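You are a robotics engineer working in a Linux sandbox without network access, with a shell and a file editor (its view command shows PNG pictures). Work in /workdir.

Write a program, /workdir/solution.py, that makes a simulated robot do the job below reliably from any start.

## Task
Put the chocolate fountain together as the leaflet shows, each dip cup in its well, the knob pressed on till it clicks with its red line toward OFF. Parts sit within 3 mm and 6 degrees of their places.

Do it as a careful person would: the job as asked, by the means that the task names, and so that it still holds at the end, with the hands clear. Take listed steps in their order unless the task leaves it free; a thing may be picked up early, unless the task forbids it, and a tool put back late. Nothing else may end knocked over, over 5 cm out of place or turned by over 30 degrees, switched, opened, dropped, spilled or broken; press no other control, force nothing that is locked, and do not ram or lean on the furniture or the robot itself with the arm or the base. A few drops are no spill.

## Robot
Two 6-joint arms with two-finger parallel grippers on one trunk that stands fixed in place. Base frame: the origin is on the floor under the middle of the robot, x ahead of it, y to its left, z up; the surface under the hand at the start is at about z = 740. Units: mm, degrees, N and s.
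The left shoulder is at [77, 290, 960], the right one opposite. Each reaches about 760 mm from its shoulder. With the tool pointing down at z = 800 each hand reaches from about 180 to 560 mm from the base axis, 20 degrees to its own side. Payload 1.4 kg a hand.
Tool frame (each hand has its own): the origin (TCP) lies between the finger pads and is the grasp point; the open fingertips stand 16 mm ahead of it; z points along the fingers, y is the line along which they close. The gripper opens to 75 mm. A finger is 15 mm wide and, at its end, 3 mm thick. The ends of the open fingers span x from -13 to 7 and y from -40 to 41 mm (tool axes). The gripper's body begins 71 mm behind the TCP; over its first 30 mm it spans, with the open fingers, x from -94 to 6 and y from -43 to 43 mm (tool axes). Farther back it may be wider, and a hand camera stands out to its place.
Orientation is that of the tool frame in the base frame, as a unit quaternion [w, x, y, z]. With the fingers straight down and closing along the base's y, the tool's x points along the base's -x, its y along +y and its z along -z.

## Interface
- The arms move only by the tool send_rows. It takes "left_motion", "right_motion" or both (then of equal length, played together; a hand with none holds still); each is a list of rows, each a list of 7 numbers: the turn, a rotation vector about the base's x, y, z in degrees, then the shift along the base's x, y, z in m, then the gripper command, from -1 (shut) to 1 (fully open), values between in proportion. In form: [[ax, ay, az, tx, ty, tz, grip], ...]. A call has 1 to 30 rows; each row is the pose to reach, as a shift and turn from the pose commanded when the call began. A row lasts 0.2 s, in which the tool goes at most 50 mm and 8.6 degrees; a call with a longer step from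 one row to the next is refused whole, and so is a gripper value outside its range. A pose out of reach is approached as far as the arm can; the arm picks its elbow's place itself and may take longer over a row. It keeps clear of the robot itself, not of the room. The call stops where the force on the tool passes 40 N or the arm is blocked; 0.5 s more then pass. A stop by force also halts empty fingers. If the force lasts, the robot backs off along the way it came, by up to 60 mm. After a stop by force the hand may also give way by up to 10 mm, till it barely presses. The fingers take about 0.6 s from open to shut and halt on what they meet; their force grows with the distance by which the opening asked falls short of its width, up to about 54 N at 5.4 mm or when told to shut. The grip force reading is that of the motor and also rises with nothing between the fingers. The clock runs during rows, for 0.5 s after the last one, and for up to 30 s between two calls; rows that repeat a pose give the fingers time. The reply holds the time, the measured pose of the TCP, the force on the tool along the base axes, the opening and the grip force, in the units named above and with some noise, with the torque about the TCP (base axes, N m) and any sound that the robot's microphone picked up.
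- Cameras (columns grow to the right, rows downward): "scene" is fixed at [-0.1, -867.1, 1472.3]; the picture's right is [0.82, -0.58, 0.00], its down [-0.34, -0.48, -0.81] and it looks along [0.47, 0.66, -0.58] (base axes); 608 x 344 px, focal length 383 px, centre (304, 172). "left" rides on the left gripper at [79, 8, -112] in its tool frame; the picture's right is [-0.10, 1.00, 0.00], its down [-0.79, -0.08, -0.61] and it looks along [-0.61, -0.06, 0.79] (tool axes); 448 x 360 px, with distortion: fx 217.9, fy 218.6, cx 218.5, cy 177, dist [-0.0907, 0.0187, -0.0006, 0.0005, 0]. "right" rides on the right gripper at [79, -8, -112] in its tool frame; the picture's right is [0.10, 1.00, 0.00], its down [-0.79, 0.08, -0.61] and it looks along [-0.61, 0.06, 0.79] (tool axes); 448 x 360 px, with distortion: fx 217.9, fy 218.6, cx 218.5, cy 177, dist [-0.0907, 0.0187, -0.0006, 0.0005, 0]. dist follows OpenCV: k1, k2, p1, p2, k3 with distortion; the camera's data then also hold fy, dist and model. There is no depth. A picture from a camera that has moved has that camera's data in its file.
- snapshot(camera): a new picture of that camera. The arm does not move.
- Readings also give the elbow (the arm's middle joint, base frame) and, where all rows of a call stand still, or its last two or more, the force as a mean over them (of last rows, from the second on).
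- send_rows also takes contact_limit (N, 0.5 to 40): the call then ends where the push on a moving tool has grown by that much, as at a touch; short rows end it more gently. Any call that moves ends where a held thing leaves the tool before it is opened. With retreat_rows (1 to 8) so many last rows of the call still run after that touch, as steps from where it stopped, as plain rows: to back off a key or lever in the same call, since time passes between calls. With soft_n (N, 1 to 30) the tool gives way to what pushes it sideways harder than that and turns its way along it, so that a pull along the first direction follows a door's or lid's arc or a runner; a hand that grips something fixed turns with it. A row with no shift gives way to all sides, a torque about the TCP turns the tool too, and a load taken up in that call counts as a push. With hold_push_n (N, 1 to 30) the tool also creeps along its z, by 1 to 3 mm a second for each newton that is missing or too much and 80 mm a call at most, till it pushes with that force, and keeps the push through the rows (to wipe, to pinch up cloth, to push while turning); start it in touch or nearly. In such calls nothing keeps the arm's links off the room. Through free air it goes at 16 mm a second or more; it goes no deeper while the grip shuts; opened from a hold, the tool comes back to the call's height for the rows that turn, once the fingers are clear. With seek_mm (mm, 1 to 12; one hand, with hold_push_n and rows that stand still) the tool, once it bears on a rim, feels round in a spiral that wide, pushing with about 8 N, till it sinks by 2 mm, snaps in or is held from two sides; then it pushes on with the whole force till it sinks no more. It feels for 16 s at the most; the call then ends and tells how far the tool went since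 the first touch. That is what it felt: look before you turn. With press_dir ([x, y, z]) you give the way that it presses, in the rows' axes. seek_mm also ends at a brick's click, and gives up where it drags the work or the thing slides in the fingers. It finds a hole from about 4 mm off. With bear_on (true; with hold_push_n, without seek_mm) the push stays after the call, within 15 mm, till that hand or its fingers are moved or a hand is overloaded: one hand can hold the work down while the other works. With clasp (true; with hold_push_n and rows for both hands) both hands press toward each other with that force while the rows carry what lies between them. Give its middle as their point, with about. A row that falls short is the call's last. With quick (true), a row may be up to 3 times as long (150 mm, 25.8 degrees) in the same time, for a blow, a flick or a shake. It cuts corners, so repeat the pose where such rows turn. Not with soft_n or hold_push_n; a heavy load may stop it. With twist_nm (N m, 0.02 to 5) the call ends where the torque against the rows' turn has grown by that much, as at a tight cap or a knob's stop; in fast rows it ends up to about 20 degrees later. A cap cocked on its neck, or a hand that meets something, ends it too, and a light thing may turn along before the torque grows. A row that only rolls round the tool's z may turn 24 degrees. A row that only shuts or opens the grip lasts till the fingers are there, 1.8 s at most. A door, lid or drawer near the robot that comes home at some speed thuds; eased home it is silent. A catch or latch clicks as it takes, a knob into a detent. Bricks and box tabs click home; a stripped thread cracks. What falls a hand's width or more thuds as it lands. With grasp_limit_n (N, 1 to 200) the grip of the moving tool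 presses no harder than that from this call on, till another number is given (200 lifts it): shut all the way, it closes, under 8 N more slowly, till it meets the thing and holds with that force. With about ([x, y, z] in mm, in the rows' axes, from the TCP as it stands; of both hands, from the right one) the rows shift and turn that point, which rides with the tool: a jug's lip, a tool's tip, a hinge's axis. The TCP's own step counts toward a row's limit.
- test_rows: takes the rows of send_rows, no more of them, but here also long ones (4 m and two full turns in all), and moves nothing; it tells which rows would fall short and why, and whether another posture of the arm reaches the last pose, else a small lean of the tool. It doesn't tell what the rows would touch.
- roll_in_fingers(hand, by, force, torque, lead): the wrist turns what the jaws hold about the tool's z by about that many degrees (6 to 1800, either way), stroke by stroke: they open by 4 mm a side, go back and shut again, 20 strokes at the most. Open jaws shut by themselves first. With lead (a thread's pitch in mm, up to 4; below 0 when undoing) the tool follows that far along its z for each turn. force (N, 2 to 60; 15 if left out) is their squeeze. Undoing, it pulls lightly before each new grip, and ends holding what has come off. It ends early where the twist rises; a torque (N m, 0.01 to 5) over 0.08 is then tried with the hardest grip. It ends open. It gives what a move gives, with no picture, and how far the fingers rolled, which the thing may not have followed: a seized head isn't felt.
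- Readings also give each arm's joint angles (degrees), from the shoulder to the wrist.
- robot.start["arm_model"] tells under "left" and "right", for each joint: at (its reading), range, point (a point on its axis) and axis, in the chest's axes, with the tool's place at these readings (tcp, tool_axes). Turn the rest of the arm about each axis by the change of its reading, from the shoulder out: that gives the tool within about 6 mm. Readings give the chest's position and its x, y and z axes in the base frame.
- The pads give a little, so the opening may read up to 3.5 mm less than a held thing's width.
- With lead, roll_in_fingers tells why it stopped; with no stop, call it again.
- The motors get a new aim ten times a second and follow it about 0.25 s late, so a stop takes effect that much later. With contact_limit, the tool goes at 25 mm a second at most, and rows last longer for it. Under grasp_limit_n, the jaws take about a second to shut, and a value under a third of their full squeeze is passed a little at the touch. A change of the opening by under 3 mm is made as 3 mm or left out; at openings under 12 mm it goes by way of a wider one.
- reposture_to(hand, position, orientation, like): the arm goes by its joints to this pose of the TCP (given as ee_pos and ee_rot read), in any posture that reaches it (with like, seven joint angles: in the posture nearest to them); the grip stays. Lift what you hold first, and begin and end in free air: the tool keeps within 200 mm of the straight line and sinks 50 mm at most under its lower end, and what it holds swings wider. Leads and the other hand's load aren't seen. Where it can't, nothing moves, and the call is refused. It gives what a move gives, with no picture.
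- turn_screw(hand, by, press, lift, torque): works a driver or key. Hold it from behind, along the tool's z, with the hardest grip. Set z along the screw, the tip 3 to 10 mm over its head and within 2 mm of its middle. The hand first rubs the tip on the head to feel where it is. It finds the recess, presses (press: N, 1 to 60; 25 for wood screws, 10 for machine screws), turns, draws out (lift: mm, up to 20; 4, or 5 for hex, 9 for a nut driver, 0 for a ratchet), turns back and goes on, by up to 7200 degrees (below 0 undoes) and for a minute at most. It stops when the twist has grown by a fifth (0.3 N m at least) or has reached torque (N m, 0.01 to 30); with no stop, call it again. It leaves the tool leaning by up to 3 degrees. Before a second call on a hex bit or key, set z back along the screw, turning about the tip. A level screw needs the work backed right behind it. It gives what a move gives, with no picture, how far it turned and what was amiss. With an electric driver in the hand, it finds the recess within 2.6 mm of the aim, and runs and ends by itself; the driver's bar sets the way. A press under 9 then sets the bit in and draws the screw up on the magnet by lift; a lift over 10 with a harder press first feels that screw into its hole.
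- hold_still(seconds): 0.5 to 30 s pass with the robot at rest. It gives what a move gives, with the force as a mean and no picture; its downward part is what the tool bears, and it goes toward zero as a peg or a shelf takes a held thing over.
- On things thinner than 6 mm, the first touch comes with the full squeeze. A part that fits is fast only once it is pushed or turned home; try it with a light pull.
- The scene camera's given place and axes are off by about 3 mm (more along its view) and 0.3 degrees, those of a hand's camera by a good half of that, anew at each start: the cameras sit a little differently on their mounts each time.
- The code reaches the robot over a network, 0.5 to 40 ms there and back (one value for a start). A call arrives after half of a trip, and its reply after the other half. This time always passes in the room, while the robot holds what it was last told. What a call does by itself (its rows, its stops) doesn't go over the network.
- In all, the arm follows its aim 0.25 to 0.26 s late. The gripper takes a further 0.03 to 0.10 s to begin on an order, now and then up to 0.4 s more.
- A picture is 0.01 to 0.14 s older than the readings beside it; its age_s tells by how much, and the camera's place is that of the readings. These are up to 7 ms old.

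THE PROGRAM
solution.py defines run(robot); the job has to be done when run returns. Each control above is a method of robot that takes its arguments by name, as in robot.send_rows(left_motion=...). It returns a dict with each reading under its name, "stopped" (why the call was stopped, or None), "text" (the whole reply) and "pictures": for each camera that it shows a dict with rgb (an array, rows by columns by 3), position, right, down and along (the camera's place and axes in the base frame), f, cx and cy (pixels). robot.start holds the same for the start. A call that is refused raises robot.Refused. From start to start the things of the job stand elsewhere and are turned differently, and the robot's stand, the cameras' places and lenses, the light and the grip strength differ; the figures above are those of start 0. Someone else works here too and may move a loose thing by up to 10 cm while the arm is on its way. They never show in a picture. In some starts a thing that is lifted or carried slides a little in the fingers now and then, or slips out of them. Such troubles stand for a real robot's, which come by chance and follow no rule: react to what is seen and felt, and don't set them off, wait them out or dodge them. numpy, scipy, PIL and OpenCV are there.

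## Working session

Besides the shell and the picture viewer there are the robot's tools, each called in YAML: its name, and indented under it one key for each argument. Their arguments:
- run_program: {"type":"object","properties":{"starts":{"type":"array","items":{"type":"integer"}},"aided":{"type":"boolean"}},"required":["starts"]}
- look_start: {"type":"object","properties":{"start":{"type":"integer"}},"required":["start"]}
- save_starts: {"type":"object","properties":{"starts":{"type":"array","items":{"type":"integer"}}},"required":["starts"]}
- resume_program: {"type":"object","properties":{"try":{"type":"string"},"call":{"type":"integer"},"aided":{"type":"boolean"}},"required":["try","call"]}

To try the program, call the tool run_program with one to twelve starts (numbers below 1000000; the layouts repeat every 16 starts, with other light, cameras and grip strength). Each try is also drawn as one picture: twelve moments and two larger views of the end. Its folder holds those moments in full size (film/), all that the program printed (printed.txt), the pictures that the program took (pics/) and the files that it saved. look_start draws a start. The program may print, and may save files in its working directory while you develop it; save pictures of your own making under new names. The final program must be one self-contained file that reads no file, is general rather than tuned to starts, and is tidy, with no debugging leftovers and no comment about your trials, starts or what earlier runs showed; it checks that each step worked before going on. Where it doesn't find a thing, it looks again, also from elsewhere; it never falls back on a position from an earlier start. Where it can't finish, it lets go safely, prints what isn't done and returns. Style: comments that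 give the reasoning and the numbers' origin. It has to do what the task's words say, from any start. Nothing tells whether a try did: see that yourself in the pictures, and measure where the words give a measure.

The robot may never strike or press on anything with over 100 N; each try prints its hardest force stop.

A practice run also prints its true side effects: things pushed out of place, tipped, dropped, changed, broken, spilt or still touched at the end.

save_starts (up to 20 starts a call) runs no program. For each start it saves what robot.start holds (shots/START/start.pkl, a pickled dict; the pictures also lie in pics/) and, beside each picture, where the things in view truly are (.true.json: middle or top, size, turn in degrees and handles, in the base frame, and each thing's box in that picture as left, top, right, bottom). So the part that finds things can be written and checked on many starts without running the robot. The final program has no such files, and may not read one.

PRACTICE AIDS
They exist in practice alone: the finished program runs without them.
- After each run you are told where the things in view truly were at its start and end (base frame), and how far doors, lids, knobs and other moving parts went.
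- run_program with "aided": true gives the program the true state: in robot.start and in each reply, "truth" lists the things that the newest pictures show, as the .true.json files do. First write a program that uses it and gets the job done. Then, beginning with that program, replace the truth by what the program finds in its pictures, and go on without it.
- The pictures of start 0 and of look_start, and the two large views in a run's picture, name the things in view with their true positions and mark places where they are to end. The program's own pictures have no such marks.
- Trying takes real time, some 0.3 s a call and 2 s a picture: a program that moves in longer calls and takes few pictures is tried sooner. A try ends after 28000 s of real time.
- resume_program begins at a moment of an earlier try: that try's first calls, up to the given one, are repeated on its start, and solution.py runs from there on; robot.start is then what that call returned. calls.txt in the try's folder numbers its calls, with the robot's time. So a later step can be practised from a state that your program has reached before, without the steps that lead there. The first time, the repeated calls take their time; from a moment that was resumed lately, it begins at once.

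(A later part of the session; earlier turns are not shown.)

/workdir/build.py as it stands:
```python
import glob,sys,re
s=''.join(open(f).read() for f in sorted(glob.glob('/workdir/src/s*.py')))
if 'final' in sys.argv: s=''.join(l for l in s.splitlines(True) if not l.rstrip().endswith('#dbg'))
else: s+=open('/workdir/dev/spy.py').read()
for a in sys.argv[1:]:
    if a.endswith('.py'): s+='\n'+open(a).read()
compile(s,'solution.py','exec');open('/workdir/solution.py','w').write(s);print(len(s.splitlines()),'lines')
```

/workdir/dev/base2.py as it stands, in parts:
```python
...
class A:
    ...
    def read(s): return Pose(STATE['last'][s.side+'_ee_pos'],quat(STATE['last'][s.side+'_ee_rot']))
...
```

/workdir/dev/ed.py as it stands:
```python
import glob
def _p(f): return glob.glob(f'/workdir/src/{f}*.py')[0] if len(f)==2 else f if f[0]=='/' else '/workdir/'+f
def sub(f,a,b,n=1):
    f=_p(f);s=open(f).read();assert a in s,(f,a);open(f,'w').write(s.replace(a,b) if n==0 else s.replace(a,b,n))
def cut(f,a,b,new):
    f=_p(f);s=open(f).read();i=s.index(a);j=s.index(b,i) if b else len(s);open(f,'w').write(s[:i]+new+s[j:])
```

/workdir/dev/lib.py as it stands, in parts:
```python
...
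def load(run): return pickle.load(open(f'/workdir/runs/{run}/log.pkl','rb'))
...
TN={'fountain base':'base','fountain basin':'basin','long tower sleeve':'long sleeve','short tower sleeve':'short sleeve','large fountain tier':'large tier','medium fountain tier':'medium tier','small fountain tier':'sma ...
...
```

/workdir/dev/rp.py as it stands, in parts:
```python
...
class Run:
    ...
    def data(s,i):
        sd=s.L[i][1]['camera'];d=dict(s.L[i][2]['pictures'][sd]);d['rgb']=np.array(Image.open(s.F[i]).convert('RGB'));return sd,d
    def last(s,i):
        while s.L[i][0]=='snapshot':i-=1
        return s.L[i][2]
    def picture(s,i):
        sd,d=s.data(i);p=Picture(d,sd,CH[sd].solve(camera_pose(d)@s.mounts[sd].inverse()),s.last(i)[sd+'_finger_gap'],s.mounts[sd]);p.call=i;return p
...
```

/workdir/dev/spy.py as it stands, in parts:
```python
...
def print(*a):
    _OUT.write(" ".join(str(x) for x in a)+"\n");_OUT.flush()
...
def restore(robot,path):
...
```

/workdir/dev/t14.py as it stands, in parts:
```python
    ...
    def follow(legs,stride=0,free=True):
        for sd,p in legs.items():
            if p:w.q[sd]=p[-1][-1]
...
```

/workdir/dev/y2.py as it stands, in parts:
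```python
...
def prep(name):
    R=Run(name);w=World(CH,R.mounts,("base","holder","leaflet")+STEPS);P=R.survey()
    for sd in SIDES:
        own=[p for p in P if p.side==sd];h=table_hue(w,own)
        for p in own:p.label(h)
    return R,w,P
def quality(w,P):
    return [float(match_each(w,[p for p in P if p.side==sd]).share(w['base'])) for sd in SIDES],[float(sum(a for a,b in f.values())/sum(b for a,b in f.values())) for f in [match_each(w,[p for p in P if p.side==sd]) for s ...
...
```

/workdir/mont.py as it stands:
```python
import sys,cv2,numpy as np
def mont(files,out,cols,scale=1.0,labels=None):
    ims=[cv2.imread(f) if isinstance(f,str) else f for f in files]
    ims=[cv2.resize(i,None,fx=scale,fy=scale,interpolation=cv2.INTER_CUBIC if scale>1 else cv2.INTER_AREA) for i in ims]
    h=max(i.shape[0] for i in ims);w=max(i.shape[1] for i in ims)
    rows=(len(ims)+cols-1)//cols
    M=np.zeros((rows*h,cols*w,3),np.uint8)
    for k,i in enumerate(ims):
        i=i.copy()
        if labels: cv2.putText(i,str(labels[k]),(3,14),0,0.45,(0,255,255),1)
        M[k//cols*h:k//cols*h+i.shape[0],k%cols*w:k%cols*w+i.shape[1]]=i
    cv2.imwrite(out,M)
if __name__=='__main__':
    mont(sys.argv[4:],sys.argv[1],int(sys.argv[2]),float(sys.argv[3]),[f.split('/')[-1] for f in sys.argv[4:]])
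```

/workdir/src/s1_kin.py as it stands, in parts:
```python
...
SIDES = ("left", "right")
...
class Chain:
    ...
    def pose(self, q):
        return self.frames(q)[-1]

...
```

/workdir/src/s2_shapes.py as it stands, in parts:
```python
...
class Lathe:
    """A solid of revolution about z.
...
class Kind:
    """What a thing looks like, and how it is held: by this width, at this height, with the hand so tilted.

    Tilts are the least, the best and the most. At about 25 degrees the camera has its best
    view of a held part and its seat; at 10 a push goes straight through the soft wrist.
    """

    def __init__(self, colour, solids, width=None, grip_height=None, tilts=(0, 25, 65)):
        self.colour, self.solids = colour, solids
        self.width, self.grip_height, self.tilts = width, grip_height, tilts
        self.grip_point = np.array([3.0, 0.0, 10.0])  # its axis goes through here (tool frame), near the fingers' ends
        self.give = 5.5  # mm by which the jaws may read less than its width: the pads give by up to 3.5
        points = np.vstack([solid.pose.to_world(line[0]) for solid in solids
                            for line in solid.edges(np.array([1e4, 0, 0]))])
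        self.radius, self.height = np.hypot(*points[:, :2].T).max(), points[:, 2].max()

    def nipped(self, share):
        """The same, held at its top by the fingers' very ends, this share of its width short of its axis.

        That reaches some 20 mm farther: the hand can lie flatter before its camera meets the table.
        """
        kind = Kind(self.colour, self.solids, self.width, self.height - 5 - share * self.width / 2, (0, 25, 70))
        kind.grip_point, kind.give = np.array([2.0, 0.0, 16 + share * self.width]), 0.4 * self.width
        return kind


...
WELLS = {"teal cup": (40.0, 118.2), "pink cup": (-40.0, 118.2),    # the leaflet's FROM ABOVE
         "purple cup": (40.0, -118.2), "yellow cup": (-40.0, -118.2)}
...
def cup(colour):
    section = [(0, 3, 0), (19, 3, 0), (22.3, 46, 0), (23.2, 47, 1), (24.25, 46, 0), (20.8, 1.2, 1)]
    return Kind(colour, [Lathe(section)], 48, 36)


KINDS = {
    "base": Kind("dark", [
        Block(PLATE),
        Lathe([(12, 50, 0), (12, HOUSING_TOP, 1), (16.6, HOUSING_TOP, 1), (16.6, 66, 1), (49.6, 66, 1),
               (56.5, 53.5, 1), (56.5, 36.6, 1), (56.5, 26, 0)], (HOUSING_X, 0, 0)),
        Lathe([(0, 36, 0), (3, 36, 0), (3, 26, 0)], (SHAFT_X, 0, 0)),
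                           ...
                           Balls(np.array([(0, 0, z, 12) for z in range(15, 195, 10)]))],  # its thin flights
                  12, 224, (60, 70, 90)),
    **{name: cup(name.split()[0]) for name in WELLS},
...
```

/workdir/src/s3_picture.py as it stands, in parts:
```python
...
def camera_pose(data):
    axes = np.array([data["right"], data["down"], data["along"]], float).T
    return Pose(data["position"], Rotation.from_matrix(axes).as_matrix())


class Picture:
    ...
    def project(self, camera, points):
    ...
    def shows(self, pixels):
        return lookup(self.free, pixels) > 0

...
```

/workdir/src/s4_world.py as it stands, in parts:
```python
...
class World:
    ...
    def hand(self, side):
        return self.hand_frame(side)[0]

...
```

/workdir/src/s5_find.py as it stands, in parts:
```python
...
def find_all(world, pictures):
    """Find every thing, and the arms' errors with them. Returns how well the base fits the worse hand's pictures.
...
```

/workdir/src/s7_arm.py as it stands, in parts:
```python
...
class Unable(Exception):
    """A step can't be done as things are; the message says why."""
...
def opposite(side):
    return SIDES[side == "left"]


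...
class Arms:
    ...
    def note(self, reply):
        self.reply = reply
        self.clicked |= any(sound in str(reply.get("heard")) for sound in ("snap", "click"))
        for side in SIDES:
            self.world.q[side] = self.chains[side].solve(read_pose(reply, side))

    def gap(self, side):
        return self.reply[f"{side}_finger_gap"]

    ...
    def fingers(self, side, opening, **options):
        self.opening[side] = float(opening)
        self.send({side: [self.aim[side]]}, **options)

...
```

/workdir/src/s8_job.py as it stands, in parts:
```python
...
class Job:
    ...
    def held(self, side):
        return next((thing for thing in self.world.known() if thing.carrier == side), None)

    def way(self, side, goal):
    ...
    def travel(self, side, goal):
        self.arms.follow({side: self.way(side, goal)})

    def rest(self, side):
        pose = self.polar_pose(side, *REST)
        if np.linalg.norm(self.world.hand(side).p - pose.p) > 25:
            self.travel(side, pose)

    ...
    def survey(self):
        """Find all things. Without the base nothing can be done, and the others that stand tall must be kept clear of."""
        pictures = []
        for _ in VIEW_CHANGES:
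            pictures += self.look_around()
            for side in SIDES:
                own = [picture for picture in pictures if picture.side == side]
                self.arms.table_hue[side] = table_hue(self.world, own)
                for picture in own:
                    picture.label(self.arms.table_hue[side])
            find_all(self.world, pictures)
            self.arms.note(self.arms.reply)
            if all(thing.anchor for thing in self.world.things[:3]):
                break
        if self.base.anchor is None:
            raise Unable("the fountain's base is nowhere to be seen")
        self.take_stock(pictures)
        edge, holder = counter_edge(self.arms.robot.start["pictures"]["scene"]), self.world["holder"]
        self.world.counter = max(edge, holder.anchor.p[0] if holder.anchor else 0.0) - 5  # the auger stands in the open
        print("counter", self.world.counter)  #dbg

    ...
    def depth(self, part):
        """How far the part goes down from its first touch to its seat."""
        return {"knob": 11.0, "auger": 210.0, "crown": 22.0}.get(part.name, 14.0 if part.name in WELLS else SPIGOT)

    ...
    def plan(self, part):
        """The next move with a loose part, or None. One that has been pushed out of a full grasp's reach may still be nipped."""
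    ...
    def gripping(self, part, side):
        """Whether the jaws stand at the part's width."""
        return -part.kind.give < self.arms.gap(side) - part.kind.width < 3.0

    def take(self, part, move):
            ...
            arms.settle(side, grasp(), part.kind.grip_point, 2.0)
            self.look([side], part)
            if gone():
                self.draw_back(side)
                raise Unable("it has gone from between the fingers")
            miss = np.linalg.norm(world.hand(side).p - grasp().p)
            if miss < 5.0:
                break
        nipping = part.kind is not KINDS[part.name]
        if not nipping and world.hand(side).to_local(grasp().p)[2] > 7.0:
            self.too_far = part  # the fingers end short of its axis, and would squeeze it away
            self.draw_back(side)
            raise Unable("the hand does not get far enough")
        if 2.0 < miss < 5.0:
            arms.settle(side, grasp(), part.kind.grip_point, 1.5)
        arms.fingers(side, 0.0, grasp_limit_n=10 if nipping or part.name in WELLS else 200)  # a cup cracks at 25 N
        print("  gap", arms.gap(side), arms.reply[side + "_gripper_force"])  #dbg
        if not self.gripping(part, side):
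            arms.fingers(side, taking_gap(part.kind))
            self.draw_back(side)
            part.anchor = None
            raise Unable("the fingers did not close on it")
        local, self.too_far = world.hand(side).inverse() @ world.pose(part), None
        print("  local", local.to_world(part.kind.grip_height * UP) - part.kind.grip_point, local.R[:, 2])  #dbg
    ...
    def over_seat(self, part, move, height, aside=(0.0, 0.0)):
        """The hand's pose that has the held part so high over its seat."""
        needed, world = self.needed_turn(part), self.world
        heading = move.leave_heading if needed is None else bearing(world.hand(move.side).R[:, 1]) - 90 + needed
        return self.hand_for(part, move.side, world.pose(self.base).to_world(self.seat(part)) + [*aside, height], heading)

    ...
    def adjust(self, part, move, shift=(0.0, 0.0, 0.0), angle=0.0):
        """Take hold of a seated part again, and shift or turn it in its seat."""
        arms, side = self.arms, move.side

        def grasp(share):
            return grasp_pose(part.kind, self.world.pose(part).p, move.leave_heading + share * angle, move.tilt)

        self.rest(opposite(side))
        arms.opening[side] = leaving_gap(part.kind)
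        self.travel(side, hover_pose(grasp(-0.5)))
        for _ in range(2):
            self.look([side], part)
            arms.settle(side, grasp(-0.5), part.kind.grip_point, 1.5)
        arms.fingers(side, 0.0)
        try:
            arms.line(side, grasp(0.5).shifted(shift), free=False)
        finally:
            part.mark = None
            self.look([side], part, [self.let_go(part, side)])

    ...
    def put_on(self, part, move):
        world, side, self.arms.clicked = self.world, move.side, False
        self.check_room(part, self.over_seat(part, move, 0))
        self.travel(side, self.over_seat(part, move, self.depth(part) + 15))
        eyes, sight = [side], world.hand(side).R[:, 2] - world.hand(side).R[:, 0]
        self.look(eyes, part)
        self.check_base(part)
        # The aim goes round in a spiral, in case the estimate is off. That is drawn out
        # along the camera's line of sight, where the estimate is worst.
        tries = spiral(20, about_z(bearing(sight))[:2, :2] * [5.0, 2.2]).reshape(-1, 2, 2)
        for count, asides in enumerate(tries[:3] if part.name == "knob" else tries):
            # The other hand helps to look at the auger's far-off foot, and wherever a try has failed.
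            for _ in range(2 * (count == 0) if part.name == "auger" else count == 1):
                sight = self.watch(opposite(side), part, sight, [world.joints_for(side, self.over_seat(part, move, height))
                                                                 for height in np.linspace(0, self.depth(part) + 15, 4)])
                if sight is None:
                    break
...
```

```bash
cd /workdir && cat src/s6_plan.py src/s7_arm.py
```

```text
# ---------------------------------------------------------------- planning

AMPLE = 25.0                 # mm of room that is enough
BARRED, HOPELESS = 1e3, 1e6  # costs of a pose that is just impossible, and far from possible
TILTS = np.arange(0, 91, 5)
HEADINGS = np.arange(0, 360, 10)
# Places in the tool frame that the camera sees well: ahead of the fingers, and beside them.
VIEW_SPOTS = np.array([(45, 0, 60), (45, 0, 110), (45, 0, 160), (20, 85, 50), (20, -85, 50), (10, 110, 100), (10, -110, 100)])
FAR_SPOTS = np.array([(-47, 150, 137), (-47, -150, 137)])  # so far off that the whole fountain fits in the picture
# The table; the robot's platform, and the arms' feet and the pole on it (as test_rows tells them).
FURNITURE = (Block((1000, 2000, 40), Pose([650, 0, TABLE_Z - 40])),
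             Block((320, 980, 280), Pose([0, 0, 600])),
             Block((240, 720, 170), Pose([0, 0, 880])))


# Where a part is taken or left: with the fingers so far open, and going so far straight up.
Site = collections.namedtuple("Site", "kind place gap lift")


@functools.lru_cache(maxsize=None)
def hand_balls(gap):
    """Balls (x, y, z in the tool frame, and radius) that cover the hand and its camera."""
    fingers = np.vstack([finger_points(gap, 1), finger_points(gap, -1)])
    rail = [(x, y * max(31, gap / 2 + 13), z, 15) for x in np.linspace(-6, -81, 5)
            for y in np.linspace(-1, 1, 5) for z in (-75, -92)]
    motor = [(-44, 0, -120, 38), (-44, 0, -160, 42)]
    camera = [(15, 0, -130, 14), (40, 0, -128, 13), (62, 0, -125, 13), (86, 8, -121, 17), (86, -8, -121, 17)]
    return np.vstack([np.c_[fingers, np.zeros(len(fingers))], rail, motor, camera])


def load_balls(kind, pose):
    """Points on a carried part that has this pose in the tool frame."""
    lines = [solid.pose.to_world(line[0][::3]) for solid in kind.solids for line in solid.edges(np.array([1e4, 0, 0]))]
    points = pose.to_world(np.vstack(lines))
    return np.c_[points, np.full(len(points), 2.0)]


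def grasp_pose(kind, place, heading, tilt):
    axes = tool_axes(heading, tilt)
    return Pose(place + kind.grip_height * UP - axes @ kind.grip_point, axes)


def hover_pose(grasp):
    """Back from a grasp, where the fingers are clear of the part and the camera sees all of it."""
    return grasp.shifted(-60 * grasp.R[:, 2] - 50 * grasp.R[2, 2] * UP)


def taking_gap(kind):
    return min(kind.width + 20, 75)


def leaving_gap(kind):
    return kind.width + 12


class Planner:
    """Chooses grasps and ways that are in reach and clear of what the world holds now."""

    def __init__(self, world, without=(), other_arm=None, other_postures=()):
        self.world = world
        counter = (Block((600, 2000, 50), Pose([world.counter + 300, 0, COUNTER_Z - 4])),
                   Block((400, 2000, 80), Pose([world.counter + 270, 0, COUNTER_Z - 80])))  # its corbels begin 70 mm back
        self.solids = world.solids(without) + [(block, block.pose) for block in FURNITURE + counter]
        for q in (world.q[other_arm], *other_postures) if other_arm else ():
            # The robot itself stops an arm 40 to 60 mm short of the other.
            arm = Balls(self.arm_balls(other_arm, q, hand_balls(50)) + [0, 0, 0, 55])
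            self.solids.append((arm, arm.pose))
        self.origins = np.array([pose.p for _, pose in self.solids])
        self.bounds = np.array([solid.bound for solid, _ in self.solids])

    def arm_balls(self, side, q, balls):
        """The hand's balls in the room, and some more for the forearm, the wrist and the motor that stands out from it."""
        frames = self.world.link_frames(side, q)[0]
        links = np.vstack([np.linspace(frames[3].p, frames[4].p, 6), frames[5].to_world([0 * UP, 70 * UP])])
        return np.c_[np.vstack([frames[-1].to_world(balls[:, :3]), links]), np.r_[balls[:, 3], [45.0] * len(links)]]

    def gaps(self, side, q, balls):
        """The arm's distance from each solid, up to AMPLE."""
        balls = self.arm_balls(side, q, balls)
        centres, radii = balls[:, :3], balls[:, 3]
        near = cdist(self.origins, centres) - self.bounds[:, None] - radii < AMPLE
        gaps = np.full(len(self.solids), AMPLE)
        for index in np.flatnonzero(near.any(1)):
            (solid, pose), some = self.solids[index], near[index]
            gaps[index] = (solid.distance(pose.to_local(centres[some])) - radii[some]).min(initial=AMPLE)
        return gaps

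    def pose_cost(self, side, poses, balls):
        """Grows as the arm nears a joint's limit or a solid in any of these poses.

        It is over BARRED where the arm can't be, and still tells by how much, so that a search finds its way out.
        """
        chain, margin, slack, gaps = self.world.chains[side], 99.0, 45.0, AMPLE
        for pose in poses:
            if chain.margin(chain.solve(pose)) < -40:  # more than the arm's errors can make up for
                return HOPELESS
            q = self.world.joints_for(side, pose, rounds=2)
            margin, slack = min(margin, chain.margin(q)), min(slack, chain.slack(q))
            if margin < -20:
                return HOPELESS
            gaps = np.minimum(gaps, self.gaps(side, q, balls))
            lack = max(0.0, -margin) / 2 + max(0.0, -gaps.min())
            if lack > 12:
                return HOPELESS
        tight = np.maximum(0.0, 6 - np.r_[margin, gaps])
        return (max(0.0, 22 - margin)**2 / 45 + (45 - slack)**2 / 100 + 1.5 * max(0.0, 12 - slack)**2
                + ((AMPLE - gaps)**2).sum() / AMPLE + 3 * tight @ tight + BARRED * (lack > 0) * (1 + lack))

    def site_cost(self, site, side, grasp):
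        """The cost of taking or leaving a part at this site, with the hand in this pose."""
        swing = wrap(bearing(grasp.R[:, 1]) - 90 - bearing(site.place - self.world.chains[side].foot))
        hover = hover_pose(grasp)
        poses = grasp, hover, grasp.shifted(site.lift * UP), grasp.shifted((hover.p - grasp.p) / 2)
        return self.pose_cost(side, poses, hand_balls(site.gap)) + abs(swing) / 30

    def grasp_cost(self, site, side, tilt, heading):
        least, best, most = site.kind.tilts
        if abs(wrap(heading - bearing(site.place - self.world.chains[side].foot))) > 100 - 0.6 * tilt or not least <= tilt <= most:
            return HOPELESS
        return self.site_cost(site, side, grasp_pose(site.kind, site.place, heading, tilt)) + ((tilt - best) / 15)**2

    def grasp_costs(self, site):
        """The same by side, tilt and heading."""
        return np.array([[[self.grasp_cost(site, side, tilt, heading) for heading in HEADINGS]
                          for tilt in TILTS] for side in SIDES])

    def polish(self, sites, side, angles, rigid):
        """The cost, tilt and two headings of the best way between two sites that is near these angles.

        If rigid, the headings keep their difference.
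        """
        def cost(angles):
            return sum(self.grasp_cost(site, side, angles[0], heading) for site, heading in zip(sites, angles[1:]))

        ways = np.array([(1, 0, 0), (0, 2, 2)] if rigid else [(1, 0, 0), (0, 2, 0), (0, 0, 2)], float)
        fit = minimize(lambda steps: cost(angles + steps @ ways), np.zeros(len(ways)), method="Nelder-Mead",
                       options={"initial_simplex": 2 * np.eye(len(ways) + 1)[:, 1:], "maxfev": 70, "xatol": 0.1, "fatol": 0.1})
        return fit.fun, *(angles + fit.x @ ways)

    def viewpoints(self, side, target, balls, spots):
        """Poses, the best first, that have the target at one of these spots."""
        found = []
        for tilt, swing, spot in itertools.product(range(5, 81, 15), range(-75, 76, 15), spots):
            axes = tool_axes(bearing(target - self.world.chains[side].foot) + swing, tilt)
            pose = Pose(target - axes @ spot, axes)
            cost = self.pose_cost(side, [pose], balls)
            if cost < BARRED:
                found.append((cost + np.linalg.norm(spot - self.world.mounts[side].p) / 20, pose))
        return sorted(found, key=lambda offer: offer[0])

    def sweep(self, side, start, goal):
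        """Poses from start to goal in even steps of distance, heading and height from the arm's foot."""
        foot = self.world.chains[side].foot
        ends = np.array([(np.hypot(*(pose.p - foot)[:2]), bearing(pose.p - foot), pose.p[2]) for pose in (start, goal)])
        first, last = about_z(-ends[0, 1]) @ start.R, about_z(-ends[1, 1]) @ goal.R
        length = max(np.linalg.norm(goal.p - start.p) / 25, np.linalg.norm(start.twist_to(goal)[3:]) / 6)
        poses = []
        for share in np.linspace(0, 1, int(length) + 2)[1:]:
            radius, heading, height = ends[0] + share * (ends[1] - ends[0])
            poses.append(Pose(foot * [1, 1, 0] + about_z(heading) @ [radius, 0, height],
                              about_z(heading) @ turn(share * turn_vector(last @ first.T)) @ first))
        return poses

    def raised(self, side, pose, height, radius):
        """The pose taken up to this height and in to this radius, or as near to it as is in reach."""
        chain = self.world.chains[side]
        offset = (pose.p - chain.foot) * [1, 1, 0]
        for change in (0, -10, -20, 20, -35, -50, 50, -75, -100, 100, -140, -180):
            out = unit(offset) * (min(np.linalg.norm(offset), radius) + change)
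            via = Pose(chain.foot * [1, 1, 0] + out + max(height, pose.p[2]) * UP, pose.R)
            q = self.world.joints_for(side, via)
            if chain.margin(q) > 2 and chain.slack(q) > 5:
                return via
        return pose

    def route(self, side, goal, balls):
        """Legs (lists of joint angles) to the goal: up, across and down. None if no way is clear.

        The way across is over the height of all loose parts, as one may have been moved unseen.
        """
        start, chain = self.world.hand(side), self.world.chains[side]
        lowest = min((balls[:, :3] @ pose.R[2] - balls[:, 3]).min() for pose in (start, goal))
        floor = TABLE_Z + 75 - lowest if np.linalg.norm((goal.p - start.p)[:2]) > 60 else 0.0
        at_ends = np.minimum(*(self.gaps(side, self.world.joints_for(side, pose), balls) for pose in (start, goal)))
        wanted, best, least_lack = np.minimum(at_ends - 3, 22.0), None, 12.0
        base, rng = max(floor, min(start.p[2], goal.p[2])), np.random.default_rng(0)
        # The plain ways come first; then the same again and again, with ever wider random swerves at both ends.
        for swerve, rise, radius in itertools.product(range(50), (0, 40, 90, 150, 220, 300), (999, 450, 340)):
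            swerves = rng.normal(size=(2, 6)) * [20, 20, 0, 0, 0, 5] * min(1.5 * swerve, 4.5)
            stops = [start, *(self.raised(side, pose.twisted(twist), base + rise, radius)
                              for pose, twist in zip((start, goal), swerves)), goal]
            sweeps = [self.sweep(side, a, b) for a, b in zip(stops, stops[1:]) if np.linalg.norm(a.twist_to(b)) > 0.5]
            lack = 0.0
            for pose in itertools.chain(*sweeps):
                q = self.world.joints_for(side, pose)
                gaps = self.gaps(side, q, balls)
                lack = max(lack, (wanted - gaps).max())
                if lack >= least_lack or chain.margin(q) < -3 or (gaps < np.minimum(wanted, 5)).any():
                    break
            else:
                best, least_lack = sweeps, lack
            if best is not None and least_lack <= 2 * swerve:
                return [[self.world.joints_for(side, pose) for pose in sweep] for sweep in best]
        return None


def pair_costs(take, leave):
    """For each turn of the part (in steps of HEADINGS), the cost of the best way to carry it over."""
    return np.array([(take + np.roll(leave, -step, axis=2)).min() for step in range(len(HEADINGS))])


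def best_pair(take, leave, step):
    """The side of the best way with that turn, and its tilt and headings for taking and leaving."""
    total = take + np.roll(leave, -step, axis=2)
    side, tilt, heading = np.unravel_index(total.argmin(), total.shape)
    return SIDES[side], np.array([TILTS[tilt], HEADINGS[heading], HEADINGS[heading] + HEADINGS[step]], float)


# -------------------------------------------------------------------- arms

class Unable(Exception):
    """A step can't be done as things are; the message says why."""


class Stopped(Unable):
    """An arm has met something."""


class Astray(Unable):
    """The room is no longer as it was seen."""


def opposite(side):
    return SIDES[side == "left"]


def read_pose(reply, side):
    w, x, y, z = reply[f"{side}_ee_rot"]
    return Pose(reply[f"{side}_ee_pos"], Rotation.from_quat([x, y, z, w]).as_matrix())


class Arms:
    """Moves the hands to true poses, and takes their pictures."""

    # Degrees by which friction leaves each joint behind its command, and over which
    # travel that builds up after a reversal; both fitted to the readings of short moves.
    LAG, SLACK = np.array([0.14, 0.33, 0.22, 0.3, 0.25, 0.14]), 0.2
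    STIFFNESS = np.array([80.0, 80.0, 80.0, 10.0, 10.0, 10.0])  # N m per radian, from the force readings

    def __init__(self, robot, names):
        self.robot, self.reply = robot, robot.start
        chest = np.array(robot.start["chest position"], float)
        self.chains = {side: Chain(chest + [60.0, y, 0.0]) for side, y in zip(SIDES, (300.0, -300.0))}
        self.aim = {side: read_pose(self.reply, side) for side in SIDES}
        mounts = {side: self.aim[side].inverse() @ camera_pose(robot.start["pictures"][side]) for side in SIDES}
        self.world = World(self.chains, mounts, names)
        self.opening = dict.fromkeys(SIDES, 75.0)
        self.lag = {side: np.zeros(6) for side in SIDES}
        self.table_hue = {}
        self.clicked = False
        self.note(robot.start)

    def note(self, reply):
        self.reply = reply
        self.clicked |= any(sound in str(reply.get("heard")) for sound in ("snap", "click"))
        for side in SIDES:
            self.world.q[side] = self.chains[side].solve(read_pose(reply, side))

    def gap(self, side):
        return self.reply[f"{side}_finger_gap"]

    def commands(self, side, q, legs, stride):
        """Poses to command, one a row, that take the joints from q along the legs; and where they should end."""
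        chain, lag = self.chains[side], self.lag[side]
        poses = [self.aim[side]]
        for leg in legs:
            path = np.array([q, *map(chain.eased, leg)])
            steps = [chain.pose(a).twist_to(chain.pose(b)) for a, b in zip(path, path[1:])]
            # Near its full reach the elbow is truly up to 30 degrees from its reading. That gap closes at only
            # 5 degrees a second, and the hand strays by centimetres meanwhile, so it must change more slowly still.
            bends = path[:, 2] - chain.STRAIGHT
            drifts = np.abs(np.diff(np.hypot(bends, 32.0) - bends))
            rows = np.r_[0, np.cumsum([max(np.linalg.norm(step[:3]) / stride, np.linalg.norm(step[3:]) / 6.0, drift / 0.7, 1e-6)
                                       for step, drift in zip(steps, drifts)])]
            # A first short step takes up the slack; the leg eases out so that its corner isn't cut.
            marks = np.linspace(0, rows[-1], int(np.ceil(rows[-1])) + 1)
            marks = np.r_[0.15 * marks[1], marks[1:-1], rows[-1] - 0.25 * marks[1], rows[-1]]
            for mark in marks:
                target = np.array([np.interp(mark, rows, angles) for angles in path.T])
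                lag += (self.LAG * np.sign(target - q) - lag) * (1 - np.exp(-np.abs(target - q) / self.SLACK))
                q, pose = target, chain.pose(target + lag)
                step = poses[-1].twist_to(pose)
                count = int(max(np.linalg.norm(step[:3]) / 48, np.linalg.norm(step[3:]) / 8.3)) + 1
                poses += [poses[-1].twisted(step * (i + 1) / count) for i in range(count)]
        return poses[1:], q

    def send(self, poses, **options):
        """Play rows for one hand or both. Returns whether they ran to their end."""
        count = max(map(len, poses.values()))
        poses = {side: rows + rows[-1:] * (count - len(rows)) for side, rows in poses.items()}
        for first in range(0, count, 30):
            motions = {f"{side}_motion": [[*twist[3:].tolist(), *(twist[:3] / 1000).tolist(), self.opening[side] / 37.5 - 1]
                                          for twist in map(self.aim[side].twist_to, rows[first:first + 30])]
                       for side, rows in poses.items()}
            try:
                self.note(self.robot.send_rows(**motions, **options))
            except self.robot.Refused as refusal:
                raise Unable(f"a move was refused: {refusal}") from refusal
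            if self.reply["stopped"] or any("out of reach" in key for key in self.reply):
                print("STOP", self.reply["stopped"], [k for k in self.reply if "reach" in k])  #dbg
                self.aim.update({side: read_pose(self.reply, side) for side in poses})
                return False
            self.aim.update({side: rows[first:first + 30][-1] for side, rows in poses.items()})
        return True

    def follow(self, legs, stride=35.0, free=True):
        """Take each hand in `legs` along its legs, at `stride` mm a row."""
        plans = {side: self.commands(side, self.world.q[side], path, stride) for side, path in legs.items() if path}
        if plans and not self.send({side: poses for side, (poses, _) in plans.items()}):
            raise Stopped("the arm was stopped on its way")
        for side, (_, q) in plans.items() if free else ():
            # What is left is sag under a load, or an aim that a stop has shifted: aim off by part of it next time.
            miss = self.chains[side].pose(q).twist_to(read_pose(self.reply, side))
            self.aim[side] = self.aim[side].twisted(0.25 * miss)

    def line(self, side, goal, stride=15.0, free=True):
        """Straight to the goal."""
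        start = self.world.hand(side)
        twist = start.twist_to(goal)
        shares = np.linspace(0, 1, int(np.linalg.norm(twist) / 10) + 2)[1:]
        leg = [self.world.joints_for(side, start.twisted(twist * share)) for share in shares]
        if self.chains[side].margin(self.chains[side].eased(leg[-1])) < -6 or leg[-1][2] < -10:
            raise Unable("a place is out of reach")
        self.follow({side: [leg]}, stride, free)

    def settle(self, side, goal, point, tolerance, stride=15.0):
        """Go to the goal, and correct till the readings put `point` (tool frame) that near its place."""
        for count in range(3):
            self.line(side, goal, stride)
            twist = self.world.hand(side).twist_to(goal)
            miss = self.world.hand(side).to_world(point) - goal.to_world(point)
            if np.linalg.norm(miss * [1, 1, 0.5]) < tolerance and np.linalg.norm(twist[3:]) < 1.0:
                break
        print("  settle", count + 1, miss, twist[3:])  #dbg

    def bearing_down(self, side, q, point, force):
        """The joint angles to command so that, with the arm held at q, `point` (tool frame) presses straight down."""
        chain = self.chains[side]
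        heights = np.array([chain.pose(q + np.degrees(1e-4) * joint).to_world(point)[2] for joint in np.eye(6)])
        levers = (heights - chain.pose(q).to_world(point)[2]) / 1e-4 / 1000
        return q - np.degrees(force * levers / self.STIFFNESS)

    def press(self, side, q, point, force):
        twist = self.aim[side].twist_to(self.chains[side].pose(self.bearing_down(side, q, point, force)))
        count = int(max(np.linalg.norm(twist[:3]) / 10, np.linalg.norm(twist[3:]) / 2)) + 1
        self.send({side: [self.aim[side].twisted(twist * min(1, (i + 1) / count)) for i in range(count + 1)]})

    def rub(self, side, poses, point, force):
        """Go slowly through these poses while `point` presses down on something."""
        path = [self.bearing_down(side, self.world.joints_for(side, pose), point, force) for pose in poses]
        self.send({side: self.commands(side, path[0], [path[1:]], 1.4)[0]})

    def fingers(self, side, opening, **options):
        self.opening[side] = float(opening)
        self.send({side: [self.aim[side]]}, **options)

    def picture(self, side):
        data = self.robot.snapshot(camera=side)["pictures"][side]
        mount = self.world.mounts[side]
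        self.world.q[side] = self.chains[side].solve(camera_pose(data) @ mount.inverse())
        picture = Picture(data, side, self.world.q[side], self.gap(side), mount)
        other = opposite(side)
        picture.blank_hand(self.world.hand(other).inverse() @ self.world.camera(picture), self.gap(other))
        if side in self.table_hue:
            picture.label(self.table_hue[side])
        return picture
```

```bash
cd /workdir/dev && export OMP_NUM_THREADS=1 OPENBLAS_NUM_THREADS=1 && cat > y4.py <<'EOF'
from rp import *
R=Run('053_start211');o=[];lab=[]
for i in sorted(R.F):
    if 300<=i<=331:
        if R.L[i][1]['camera']=='scene':continue
        p=R.picture(i);cam=camera_pose(R.data(i)[1]);u=p.project(cam,np.array([528,253,760.]))
        if p.shows(u):
            x,y=u.astype(int);im=cv2.copyMakeBorder(p.rgb[...,::-1],60,60,60,60,0)[y:y+120,x:x+120][::-1,::-1];o.append(im.copy());lab.append(i)
mont(o,'/tmp/a.png',4,2.5,lab)
EOF
python3 y4.py; (timeout 560 python3 - <<'EOF'
from y2 import *
for name in ('053_start202','029_start39'):
    R,w,P=prep(name);b=io.StringIO();t=time.time()
    with contextlib.redirect_stdout(b):q=find_all(w,P)
    print(name,q,time.time()-t,[l for l in b.getvalue().splitlines() if 'attempt' in l],quality(w,P))
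EOF
)
```

```text
053_start202 0.878596745180608 56.64356350898743 ['attempt 5106.932178858701', 'attempt 5129.225675221508', 'attempt 5138.502157317407', 'attempt 5166.320787712701', 'attempt 5166.320787699251'] ([0.8799754044046918, 0.9279323212775279], [0.8647070066754682, 0.8832373858707493])
029_start39 0.6784624525512516 52.444093465805054 ['attempt 4583.3155421918045', 'attempt 4594.689477462035', 'attempt 4603.368072167024', 'attempt 4607.060278627349', 'attempt 4607.060278629004'] ([0.8998283664249593, 0.6790289520090035], [0.8881168318162449, 0.7021781213253396])
```

View /tmp/a.png

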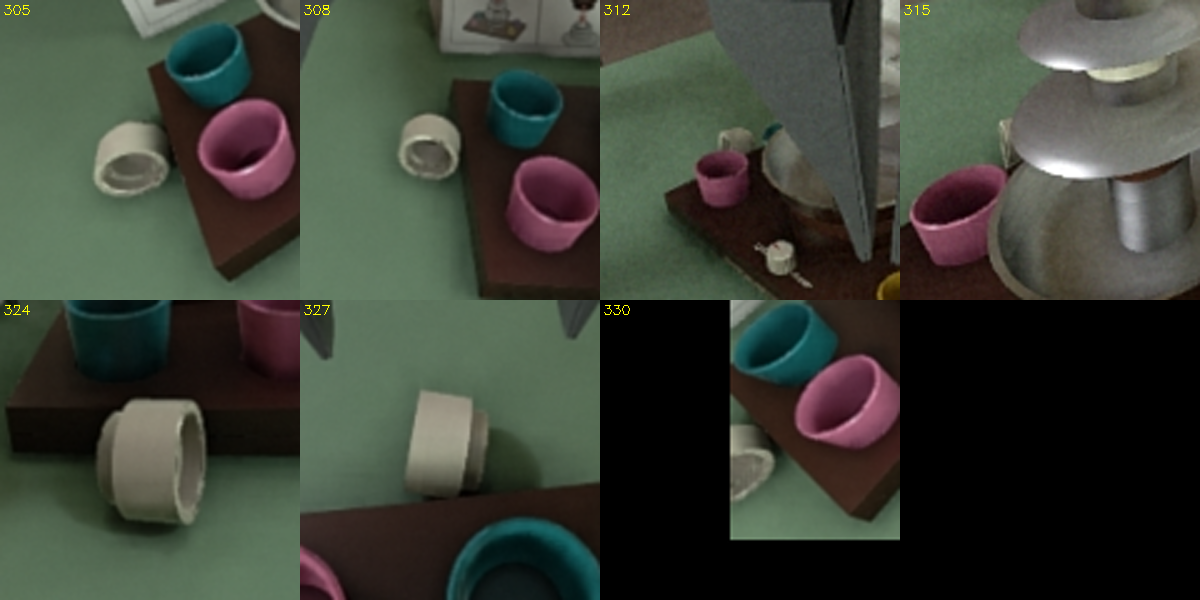

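```bash
cd /workdir/dev && export OMP_NUM_THREADS=1 OPENBLAS_NUM_THREADS=1 && cat > y5.py <<'EOF'
from lib import *
import os
n=0
for d in sorted(glob.glob('/workdir/runs/0[2-4]*')):
    if not os.path.exists(d+'/calls.pkl') or open(d+'/out.txt').read(4)!='base':continue
    L=pickle.load(open(d+'/calls.pkl','rb'));last={};n+=1;hand=[]
    for i,c in enumerate(L):
        if c[0]!='snapshot' and 'left_finger_gap' in c[2]:
            for s in SIDES:
                if c[2][s+'_gripper_force']>5:hand.append(np.array(c[2][s+'_ee_pos'][:2]))
        for t in c[2].get('truth') or []:
            nm=TN.get(t['name']);p=np.array(t['centre'])
            if nm in(None,'short sleeve','leaflet'):continue
            if nm in last and abs(last[nm][2]-p[2])<2 and p[2]<800 and 15<np.linalg.norm(p-last[nm])<130 and not any(np.linalg.norm(h-last[nm][:2])<45 for h in hand):
                r=lambda p:round(min(np.hypot(p[0]-60,abs(p[1])-300),999))
                print(os.path.basename(d),nm,last[nm][:2],(p-last[nm])[:2],r(last[nm]),r(p))
            last[nm]=p
print(n)
EOF
python3 y5.py
```

```text
020_start3 crown [283.  99.] [-18.   7.] 300 282
025_start32 teal cup [ 621. -531.] [-72. -39.] 607 559
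025_start36 medium tier [ 393. -309.] [-72. -69.] 333 272
029_start37 yellow cup [ 438. -337.] [ 65. -58.] 380 453
029_start39 pink cup [ 445. -371.] [56. 41.] 391 442
030_start38 base [563.  -4.] [-11. -28.] 584 560
033_start42 crown [352. 140.] [-56.  61.] 333 256
033_start42 large tier [ 935. -257.] [  9. -29.] 876 884
033_start42 small tier [308. -55.] [-13.  46.] 349 374
033_start47 pink cup [ 479. -647.] [-45. -62.] 544 554
033_start47 pink cup [ 434. -709.] [-38. -50.] 554 569
035_start64 purple cup [ 545. -301.] [-42. -75.] 485 449
036_start72 large tier [664. 353.] [52. 26.] 606 661
036_start73 teal cup [ 374. -530.] [ 15. -54.] 389 435
036_start76 pink cup [ 382. -596.] [-40. -56.] 437 451
037_start77 pink cup [ 594. -191.] [ -2. -69.] 545 534
037_start80 yellow cup [ 426. -230.] [-82.  50.] 373 308
041_start83 knob [ 532. -133.] [-50.  13.] 501 459
041_start87 pink cup [ 445. -371.] [-79. -40.] 391 326
041_start88 pink cup [ 438. -458.] [ 71. -15.] 410 481
041_start94 base [514. -26.] [-61. -33.] 530 461
044_start103 basin [393. 420.] [ 81. -37.] 354 422
044_start104 yellow cup [ 543. -372.] [ 57. -48.] 488 553
044_start106 pink cup [ 732. -294.] [ 68. -67.] 672 743
044_start118 large tier [680. 279.] [ 56. -49.] 620 680
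90
```

```bash
cd /workdir/dev && cat e17.py; cat > /tmp/p.py <<'EOF'
from ed import *
sub('s8','''            find_all(self.world, pictures)
            self.arms.note(self.arms.reply)
            if all(thing.anchor for thing in self.world.things[:3]):
                break
        if self.base.anchor is None:
            raise Unable("the fountain's base is nowhere to be seen")''','''            share = find_all(self.world, pictures)
            self.arms.note(self.arms.reply)
            if all(thing.anchor for thing in self.world.things[:3]) and share > 0.55:
                break
        if share < 0.4:
            raise Unable("the fountain's base could not be made out")''')
EOF
PYTHONPATH=. python3 /tmp/p.py; python3 - <<'EOF'
import pickle,numpy as np
L=pickle.load(open('/workdir/runs/053_start211/calls.pkl','rb'))
for i in range(297,303):
    n,k,r=L[i]
    if n=='send_rows':
        m=np.array(k['left_motion']);print(i,len(m),r['clock'],r['left_ee_pos'],r['left_finger_gap'],r['left_gripper_force'],r.get('heard'))
        if i==301:print(np.round(m[:14,:6]*[1,1,1,1e3,1e3,1e3]))
EOF
```

```text
def _run(robot):
    import glob
    p=np.r_[robot.start['left_ee_pos'],robot.start['right_ee_pos']]
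    def far(f):
        d=pickle.load(open(f,'rb'));L=pickle.load(open(os.path.dirname(f)+'/calls.pkl','rb'))
        r=[c for c in L[:d['call']+1] if 'left_ee_pos' in c[2]][-1][2]
        return np.linalg.norm(np.r_[r['left_ee_pos'],r['right_ee_pos']]-p)
    f=min(['/workdir/runs/044_start106/ck2.pkl','/workdir/runs/029_start37/ck7.pkl'],key=far);print(f)
    job=restore(robot,f)
    n=int(f[-5])
    try:
        for p in job.parts[n:5]:job.fit(p,True)
        for p in job.parts[n:max(5,n+1)]:
            if p.carrier is not job.base:job.fit(p)
    except Unable as e:print('FAILED',e)
    job.stand_clear()
297 3 504.9 [695.1, 275.6, 763.6] 62.0 0.1 None
298 1 506.3 [695.1, 275.3, 763.9] 39.7 54.0 None
299 4 507.7 [692.2, 275.1, 783.1] 39.7 53.8 None
301 30 510.9 [526.4, 282.6, 815.6] 0.0 41.4 None
[[  -0.    0.    0.   -3.    1.   -5.]
 [  -0.    0.    0.  -10.    2.   -3.]
 [  -0.    0.    0.  -19.    3.   -1.]
 [  -0.    0.    0.  -31.    3.    1.]
 [  -0.    0.    0.  -46.    4.    4.]
 [  -0.    0.    0.  -66.    5.    8.]
 [  -0.    1.   -0.  -93.    6.   13.]
 [  -0.    1.   -0. -125.    7.   19.]
 [  -0.    1.   -0. -158.    9.   25.]
 [  -0.    1.   -0. -191.   10.   31.]
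 [  -0.    1.   -0. -224.   11.   38.]
 [  -0.    1.   -0. -258.   13.   44.]
 [  -0.    1.   -0. -284.   14.   48.]
 [  -0.    1.   -0. -292.   14.   49.]]
```

```bash
cd /workdir && cat > dev/e20.py <<'EOF'
VAR=dict(limit=15,stride=35.0)
def _run(robot):
    job=restore(robot,'/workdir/runs/053_start211/ck10.pkl');part=job.parts[10];arms=job.arms
    f=arms.fingers
    arms.fingers=lambda side,opening,**o:f(side,opening,**({'grasp_limit_n':VAR['limit']} if o else {}))
    job.travel=lambda side,goal:arms.follow({side:job.way(side,goal)},VAR['stride'] if job.held(side) else 35.0)
    move=job.plan(part);job.rest(opposite(move.side));job.take(part,move)
    try:job.travel(move.side,job.over_seat(part,move,25));builtins.print('no slip')
    except Unable as e:builtins.print(e,arms.reply['stopped'],job.world.pose(part).p,arms.reply['clock'])
    robot.hold_still(seconds=3)
EOF
python3 build.py dev/e20.py
```

```text
2280 lines
```

resume_program:
  try: "053_start211"
  call: 291

```text
start 211: the program ran to its end; ended at 515 s after 11 calls; force stops 0; side effects: none; picture: runs/054_start211/film.png
truly, at the start (base frame, mm): fountain base middle [498.0, 70.0, 777.0], turned -93.0 degrees; fountain basin middle [384.0, 367.0, 769.0], turned -159.0 degrees; long tower sleeve middle [350.0, 193.0, 762.0], turned 84.0 degrees; large fountain tier middle [579.0, 398.0, 756.0], turned -86.0 degrees; short tower sleeve middle [701.0, 274.0, 755.0], turned 157.0 degrees; medium fountain tier middle [327.0, -197.0, 756.0], turned -34.0 degrees; short tower sleeve middle [324.0, -28.0, 755.0], turned -67.0 degrees; small fountain tier middle [371.0, -447.0, 756.0], turned 114.0 degrees; fountain auger middle [644.0, -286.0, 864.0], turned -102.0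 degrees; fountain crown middle [283.0, 99.0, 753.0], turned -56.0 degrees; pink dip cup middle [569.0, -434.0, 763.0], turned -94.0 degrees; teal dip cup middle [358.0, -318.0, 763.0], turned -104.0 degrees; yellow dip cup middle [451.0, -237.0, 763.0], turned 34.0 degrees; purple dip cup middle [537.0, -277.0, 763.0], turned -133.0 degrees; control knob middle [532.0, -133.0, 749.0], turned -77.0 degrees; auger holder middle [644.0, -286.0, 770.0], turned -102.0 degrees
truly, at the end (base frame, mm): fountain base middle [498.0, 70.0, 777.0], turned -93.0 degrees; fountain basin middle [516.0, 69.0, 835.0], turned 166.0 degrees; long tower sleeve middle [515.0, 70.0, 878.0], turned 79.0 degrees; large fountain tier middle [516.0, 70.0, 908.0], turned -125.0 degrees; short tower sleeve middle [567.0, 283.0, 755.0], turned 160.0 degrees; small fountain tier middle [371.0, -447.0, 756.0], turned 114.0 degrees; fountain auger middle [644.0, -286.0, 864.0], turned -102.0 degrees; fountain crown middle [283.0, 99.0, 753.0], turned -56.0 degrees; pink dip cup middle [464.0, 190.0, 775.0], turned -29.0 degrees; teal dip cup middle [544.0, 186.0, 775.0], turned -49.0 degrees; yellow dip cup middle [452.0, -45.0, 775.0], turned 58.0 degrees; control knob middle [432.0, 74.0, 775.0], turned -93.0 degrees; fountain leaflet middle [740.0, 10.0, 873.0], turned -92.0 degrees
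the arm was stopped on its way stopped in row 11 (left hand): the held thing left the tool; the commanded pose is now the measured one [482.4 287.1 802.8] 511.6
```

```bash
cd /workdir && sed -i 's/^VAR=.*/VAR=dict(limit=200,stride=28.0)/' dev/e20.py && python3 build.py dev/e20.py; grep -n "^@" runs/033_start37/out.txt | tail -4
```

```text
2280 lines
244:@ 7 call 206
368:@ 8 call 331
389:@ 9 call 351
410:@ 10 call 375
```

resume_program:
  try: "053_start211"
  call: 291

```text
start 211: the program ran to its end; ended at 520 s after 13 calls; force stops 0; side effects: fountain short1 is still touched; picture: runs/055_start211/film.png
truly, at the start (base frame, mm): fountain base middle [498.0, 70.0, 777.0], turned -93.0 degrees; fountain basin middle [384.0, 367.0, 769.0], turned -159.0 degrees; long tower sleeve middle [350.0, 193.0, 762.0], turned 84.0 degrees; large fountain tier middle [579.0, 398.0, 756.0], turned -86.0 degrees; short tower sleeve middle [701.0, 274.0, 755.0], turned 157.0 degrees; medium fountain tier middle [327.0, -197.0, 756.0], turned -34.0 degrees; short tower sleeve middle [324.0, -28.0, 755.0], turned -67.0 degrees; small fountain tier middle [371.0, -447.0, 756.0], turned 114.0 degrees; fountain auger middle [644.0, -286.0, 864.0], turned -102.0 degrees; fountain crown middle [283.0, 99.0, 753.0], turned -56.0 degrees; pink dip cup middle [569.0, -434.0, 763.0], turned -94.0 degrees; teal dip cup middle [358.0, -318.0, 763.0], turned -104.0 degrees; yellow dip cup middle [451.0, -237.0, 763.0], turned 34.0 degrees; purple dip cup middle [537.0, -277.0, 763.0], turned -133.0 degrees; control knob middle [532.0, -133.0, 749.0], turned -77.0 degrees; auger holder middle [644.0, -286.0, 770.0], turned -102.0 degrees
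truly, at the end (base frame, mm): fountain base middle [498.0, 70.0, 777.0], turned -93.0 degrees; fountain basin middle [516.0, 69.0, 835.0], turned 166.0 degrees; long tower sleeve middle [515.0, 70.0, 878.0], turned 79.0 degrees; large fountain tier middle [516.0, 70.0, 908.0], turned -125.0 degrees; short tower sleeve middle [518.0, 69.0, 1001.0], turned 165.0 degrees; medium fountain tier middle [516.0, 70.0, 954.0], turned -6.0 degrees; short tower sleeve middle [516.0, 70.0, 931.0], turned -43.0 degrees; small fountain tier middle [371.0, -447.0, 756.0], turned 114.0 degrees; fountain auger middle [644.0, -286.0, 864.0], turned -102.0 degrees; fountain crown middle [283.0, 99.0, 753.0], turned -56.0 degrees; pink dip cup middle [464.0, 190.0, 775.0], turned -29.0 degrees; teal dip cup middle [544.0, 186.0, 775.0], turned -49.0 degrees; yellow dip cup middle [452.0, -45.0, 775.0], turned 58.0 degrees; control knob middle [432.0, 74.0, 775.0], turned -93.0 degrees; fountain leaflet middle [740.0, 10.0, 873.0], turned -92.0 degrees
no slip
```

```bash
cd /workdir && sed -i 's/^VAR=.*/VAR=dict(limit=15,stride=35.0)/; s/053_start211/033_start37/' dev/e20.py && python3 build.py dev/e20.py
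```

```text
2280 lines
```

resume_program:
  try: "033_start37"
  call: 375

```text
start 37: the program ran to its end; ended at 542 s after 14 calls; force stops 0; side effects: none; picture: runs/056_start37/film.png
truly, at the start (base frame, mm): fountain base middle [506.0, -70.0, 777.0], turned -90.0 degrees; fountain basin middle [375.0, 205.0, 769.0], turned 100.0 degrees; long tower sleeve middle [566.0, 150.0, 762.0], turned -68.0 degrees; large fountain tier middle [752.0, 290.0, 756.0], turned 6.0 degrees; short tower sleeve middle [392.0, 362.0, 755.0], turned -152.0 degrees; medium fountain tier middle [330.0, -339.0, 756.0], turned -10.0 degrees; short tower sleeve middle [357.0, -174.0, 755.0], turned 140.0 degrees; small fountain tier middle [366.0, -528.0, 756.0], turned 140.0 degrees; fountain auger middle [604.0, -447.0, 864.0], turned -104.0 degrees; fountain crown middle [326.0, 68.0, 753.0], turned -21.0 degrees; pink dip cup middle [493.0, -421.0, 763.0], turned -21.0 degrees; teal dip cup middle [466.0, -535.0, 763.0], turned -168.0 degrees; yellow dip cup middle [438.0, -337.0, 763.0], turned -137.0 degrees; purple dip cup middle [552.0, -298.0, 763.0], turned 39.0 degrees; control knob middle [339.0, -52.0, 749.0], turned -25.0 degrees; auger holder middle [604.0, -447.0, 770.0], turned -104.0 degrees
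truly, at the end (base frame, mm): fountain base middle [506.0, -70.0, 777.0], turned -90.0 degrees; fountain basin middle [524.0, -70.0, 835.0], turned 68.0 degrees; large fountain tier middle [524.0, -70.0, 908.0], turned -16.0 degrees; short tower sleeve middle [442.0, 270.0, 755.0], turned -173.0 degrees; medium fountain tier middle [524.0, -70.0, 954.0], turned 65.0 degrees; small fountain tier middle [366.0, -528.0, 756.0], turned 140.0 degrees; fountain auger middle [604.0, -447.0, 864.0], turned -104.0 degrees; fountain crown middle [326.0, 68.0, 753.0], turned -21.0 degrees; teal dip cup middle [547.0, 49.0, 775.0], turned -105.0 degrees; yellow dip cup middle [465.0, -188.0, 775.0], turned -115.0 degrees; purple dip cup middle [546.0, -188.0, 775.0], turned 50.0 degrees; control knob middle [440.0, -69.0, 775.0], turned -91.0 degrees; fountain leaflet middle [746.0, -24.0, 873.0], turned -96.0 degrees; auger holder middle [604.0, -447.0, 770.0], turned -104.0 degrees
the arm was stopped on its way stopped in row 11 (left hand): the held thing left the tool; the commanded pose is now the measured one [436.8 232.1 887.3] 538.9
```

```bash
cd /workdir/dev && cat > /tmp/p.py <<'EOF'
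from ed import *
sub('s2','''    view of a held part and its seat; at 10 a push goes straight through the soft wrist.
    """

    def __init__(self, colour, solids, width=None, grip_height=None, tilts=(0, 25, 65)):
        self.colour, self.solids = colour, solids
        self.width, self.grip_height, self.tilts = width, grip_height, tilts
''','''    view of a held part and its seat; at 10 a push goes straight through the soft wrist.

    Squeezes (N) are for carrying and for fitting. A part that slips from a light grip lands
    upright, where a hard one flicks it away; but only a hard one keeps it straight against a rim.
    """

    def __init__(self, colour, solids, width=None, grip_height=None, tilts=(0, 25, 65), squeezes=(15, 200)):
        self.colour, self.solids = colour, solids
        self.width, self.grip_height, self.tilts, self.squeezes = width, grip_height, tilts, squeezes
''')
sub('s2','self.height - 5 - share * self.width / 2, (0, 25, 70))','self.height - 5 - share * self.width / 2, (0, 25, 70), (10, 10))')
sub('s2','return Kind(colour, [Lathe(section)], 48, 36)','return Kind(colour, [Lathe(section)], 48, 36, squeezes=(10, 10))  # its thin wall cracks at about 25 N')
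sub('s2','12, 224, (60, 70, 90)),','12, 224, (60, 70, 90), (200, 200)),')
sub('s8','''        nipping = part.kind is not KINDS[part.name]
        if not nipping and world''','''        if part.kind is KINDS[part.name] and world''')
sub('s8','grasp_limit_n=10 if nipping or part.name in WELLS else 200)  # a cup cracks at 25 N','grasp_limit_n=part.kind.squeezes[0])')
sub('s8','''        arms.fingers(side, 0.0)
        try:''','''        arms.fingers(side, 0.0, grasp_limit_n=part.kind.squeezes[1])
        try:''')
sub('s8','''        self.travel(side, self.over_seat(part, move, self.depth(part) + 15))
        eyes, sight''','''        self.travel(side, self.over_seat(part, move, self.depth(part) + 15))
        self.arms.fingers(side, 0.0, grasp_limit_n=part.kind.squeezes[1])
        print("  tight", self.arms.gap(side), self.arms.reply[side + "_gripper_force"])  #dbg
        if not self.gripping(part, side):
            raise Unable("it has slipped out")
        eyes, sight''')
EOF
PYTHONPATH=. python3 /tmp/p.py; cd ..; python3 build.py; cp -r src src_bak_1930
```

```text
2275 lines
```

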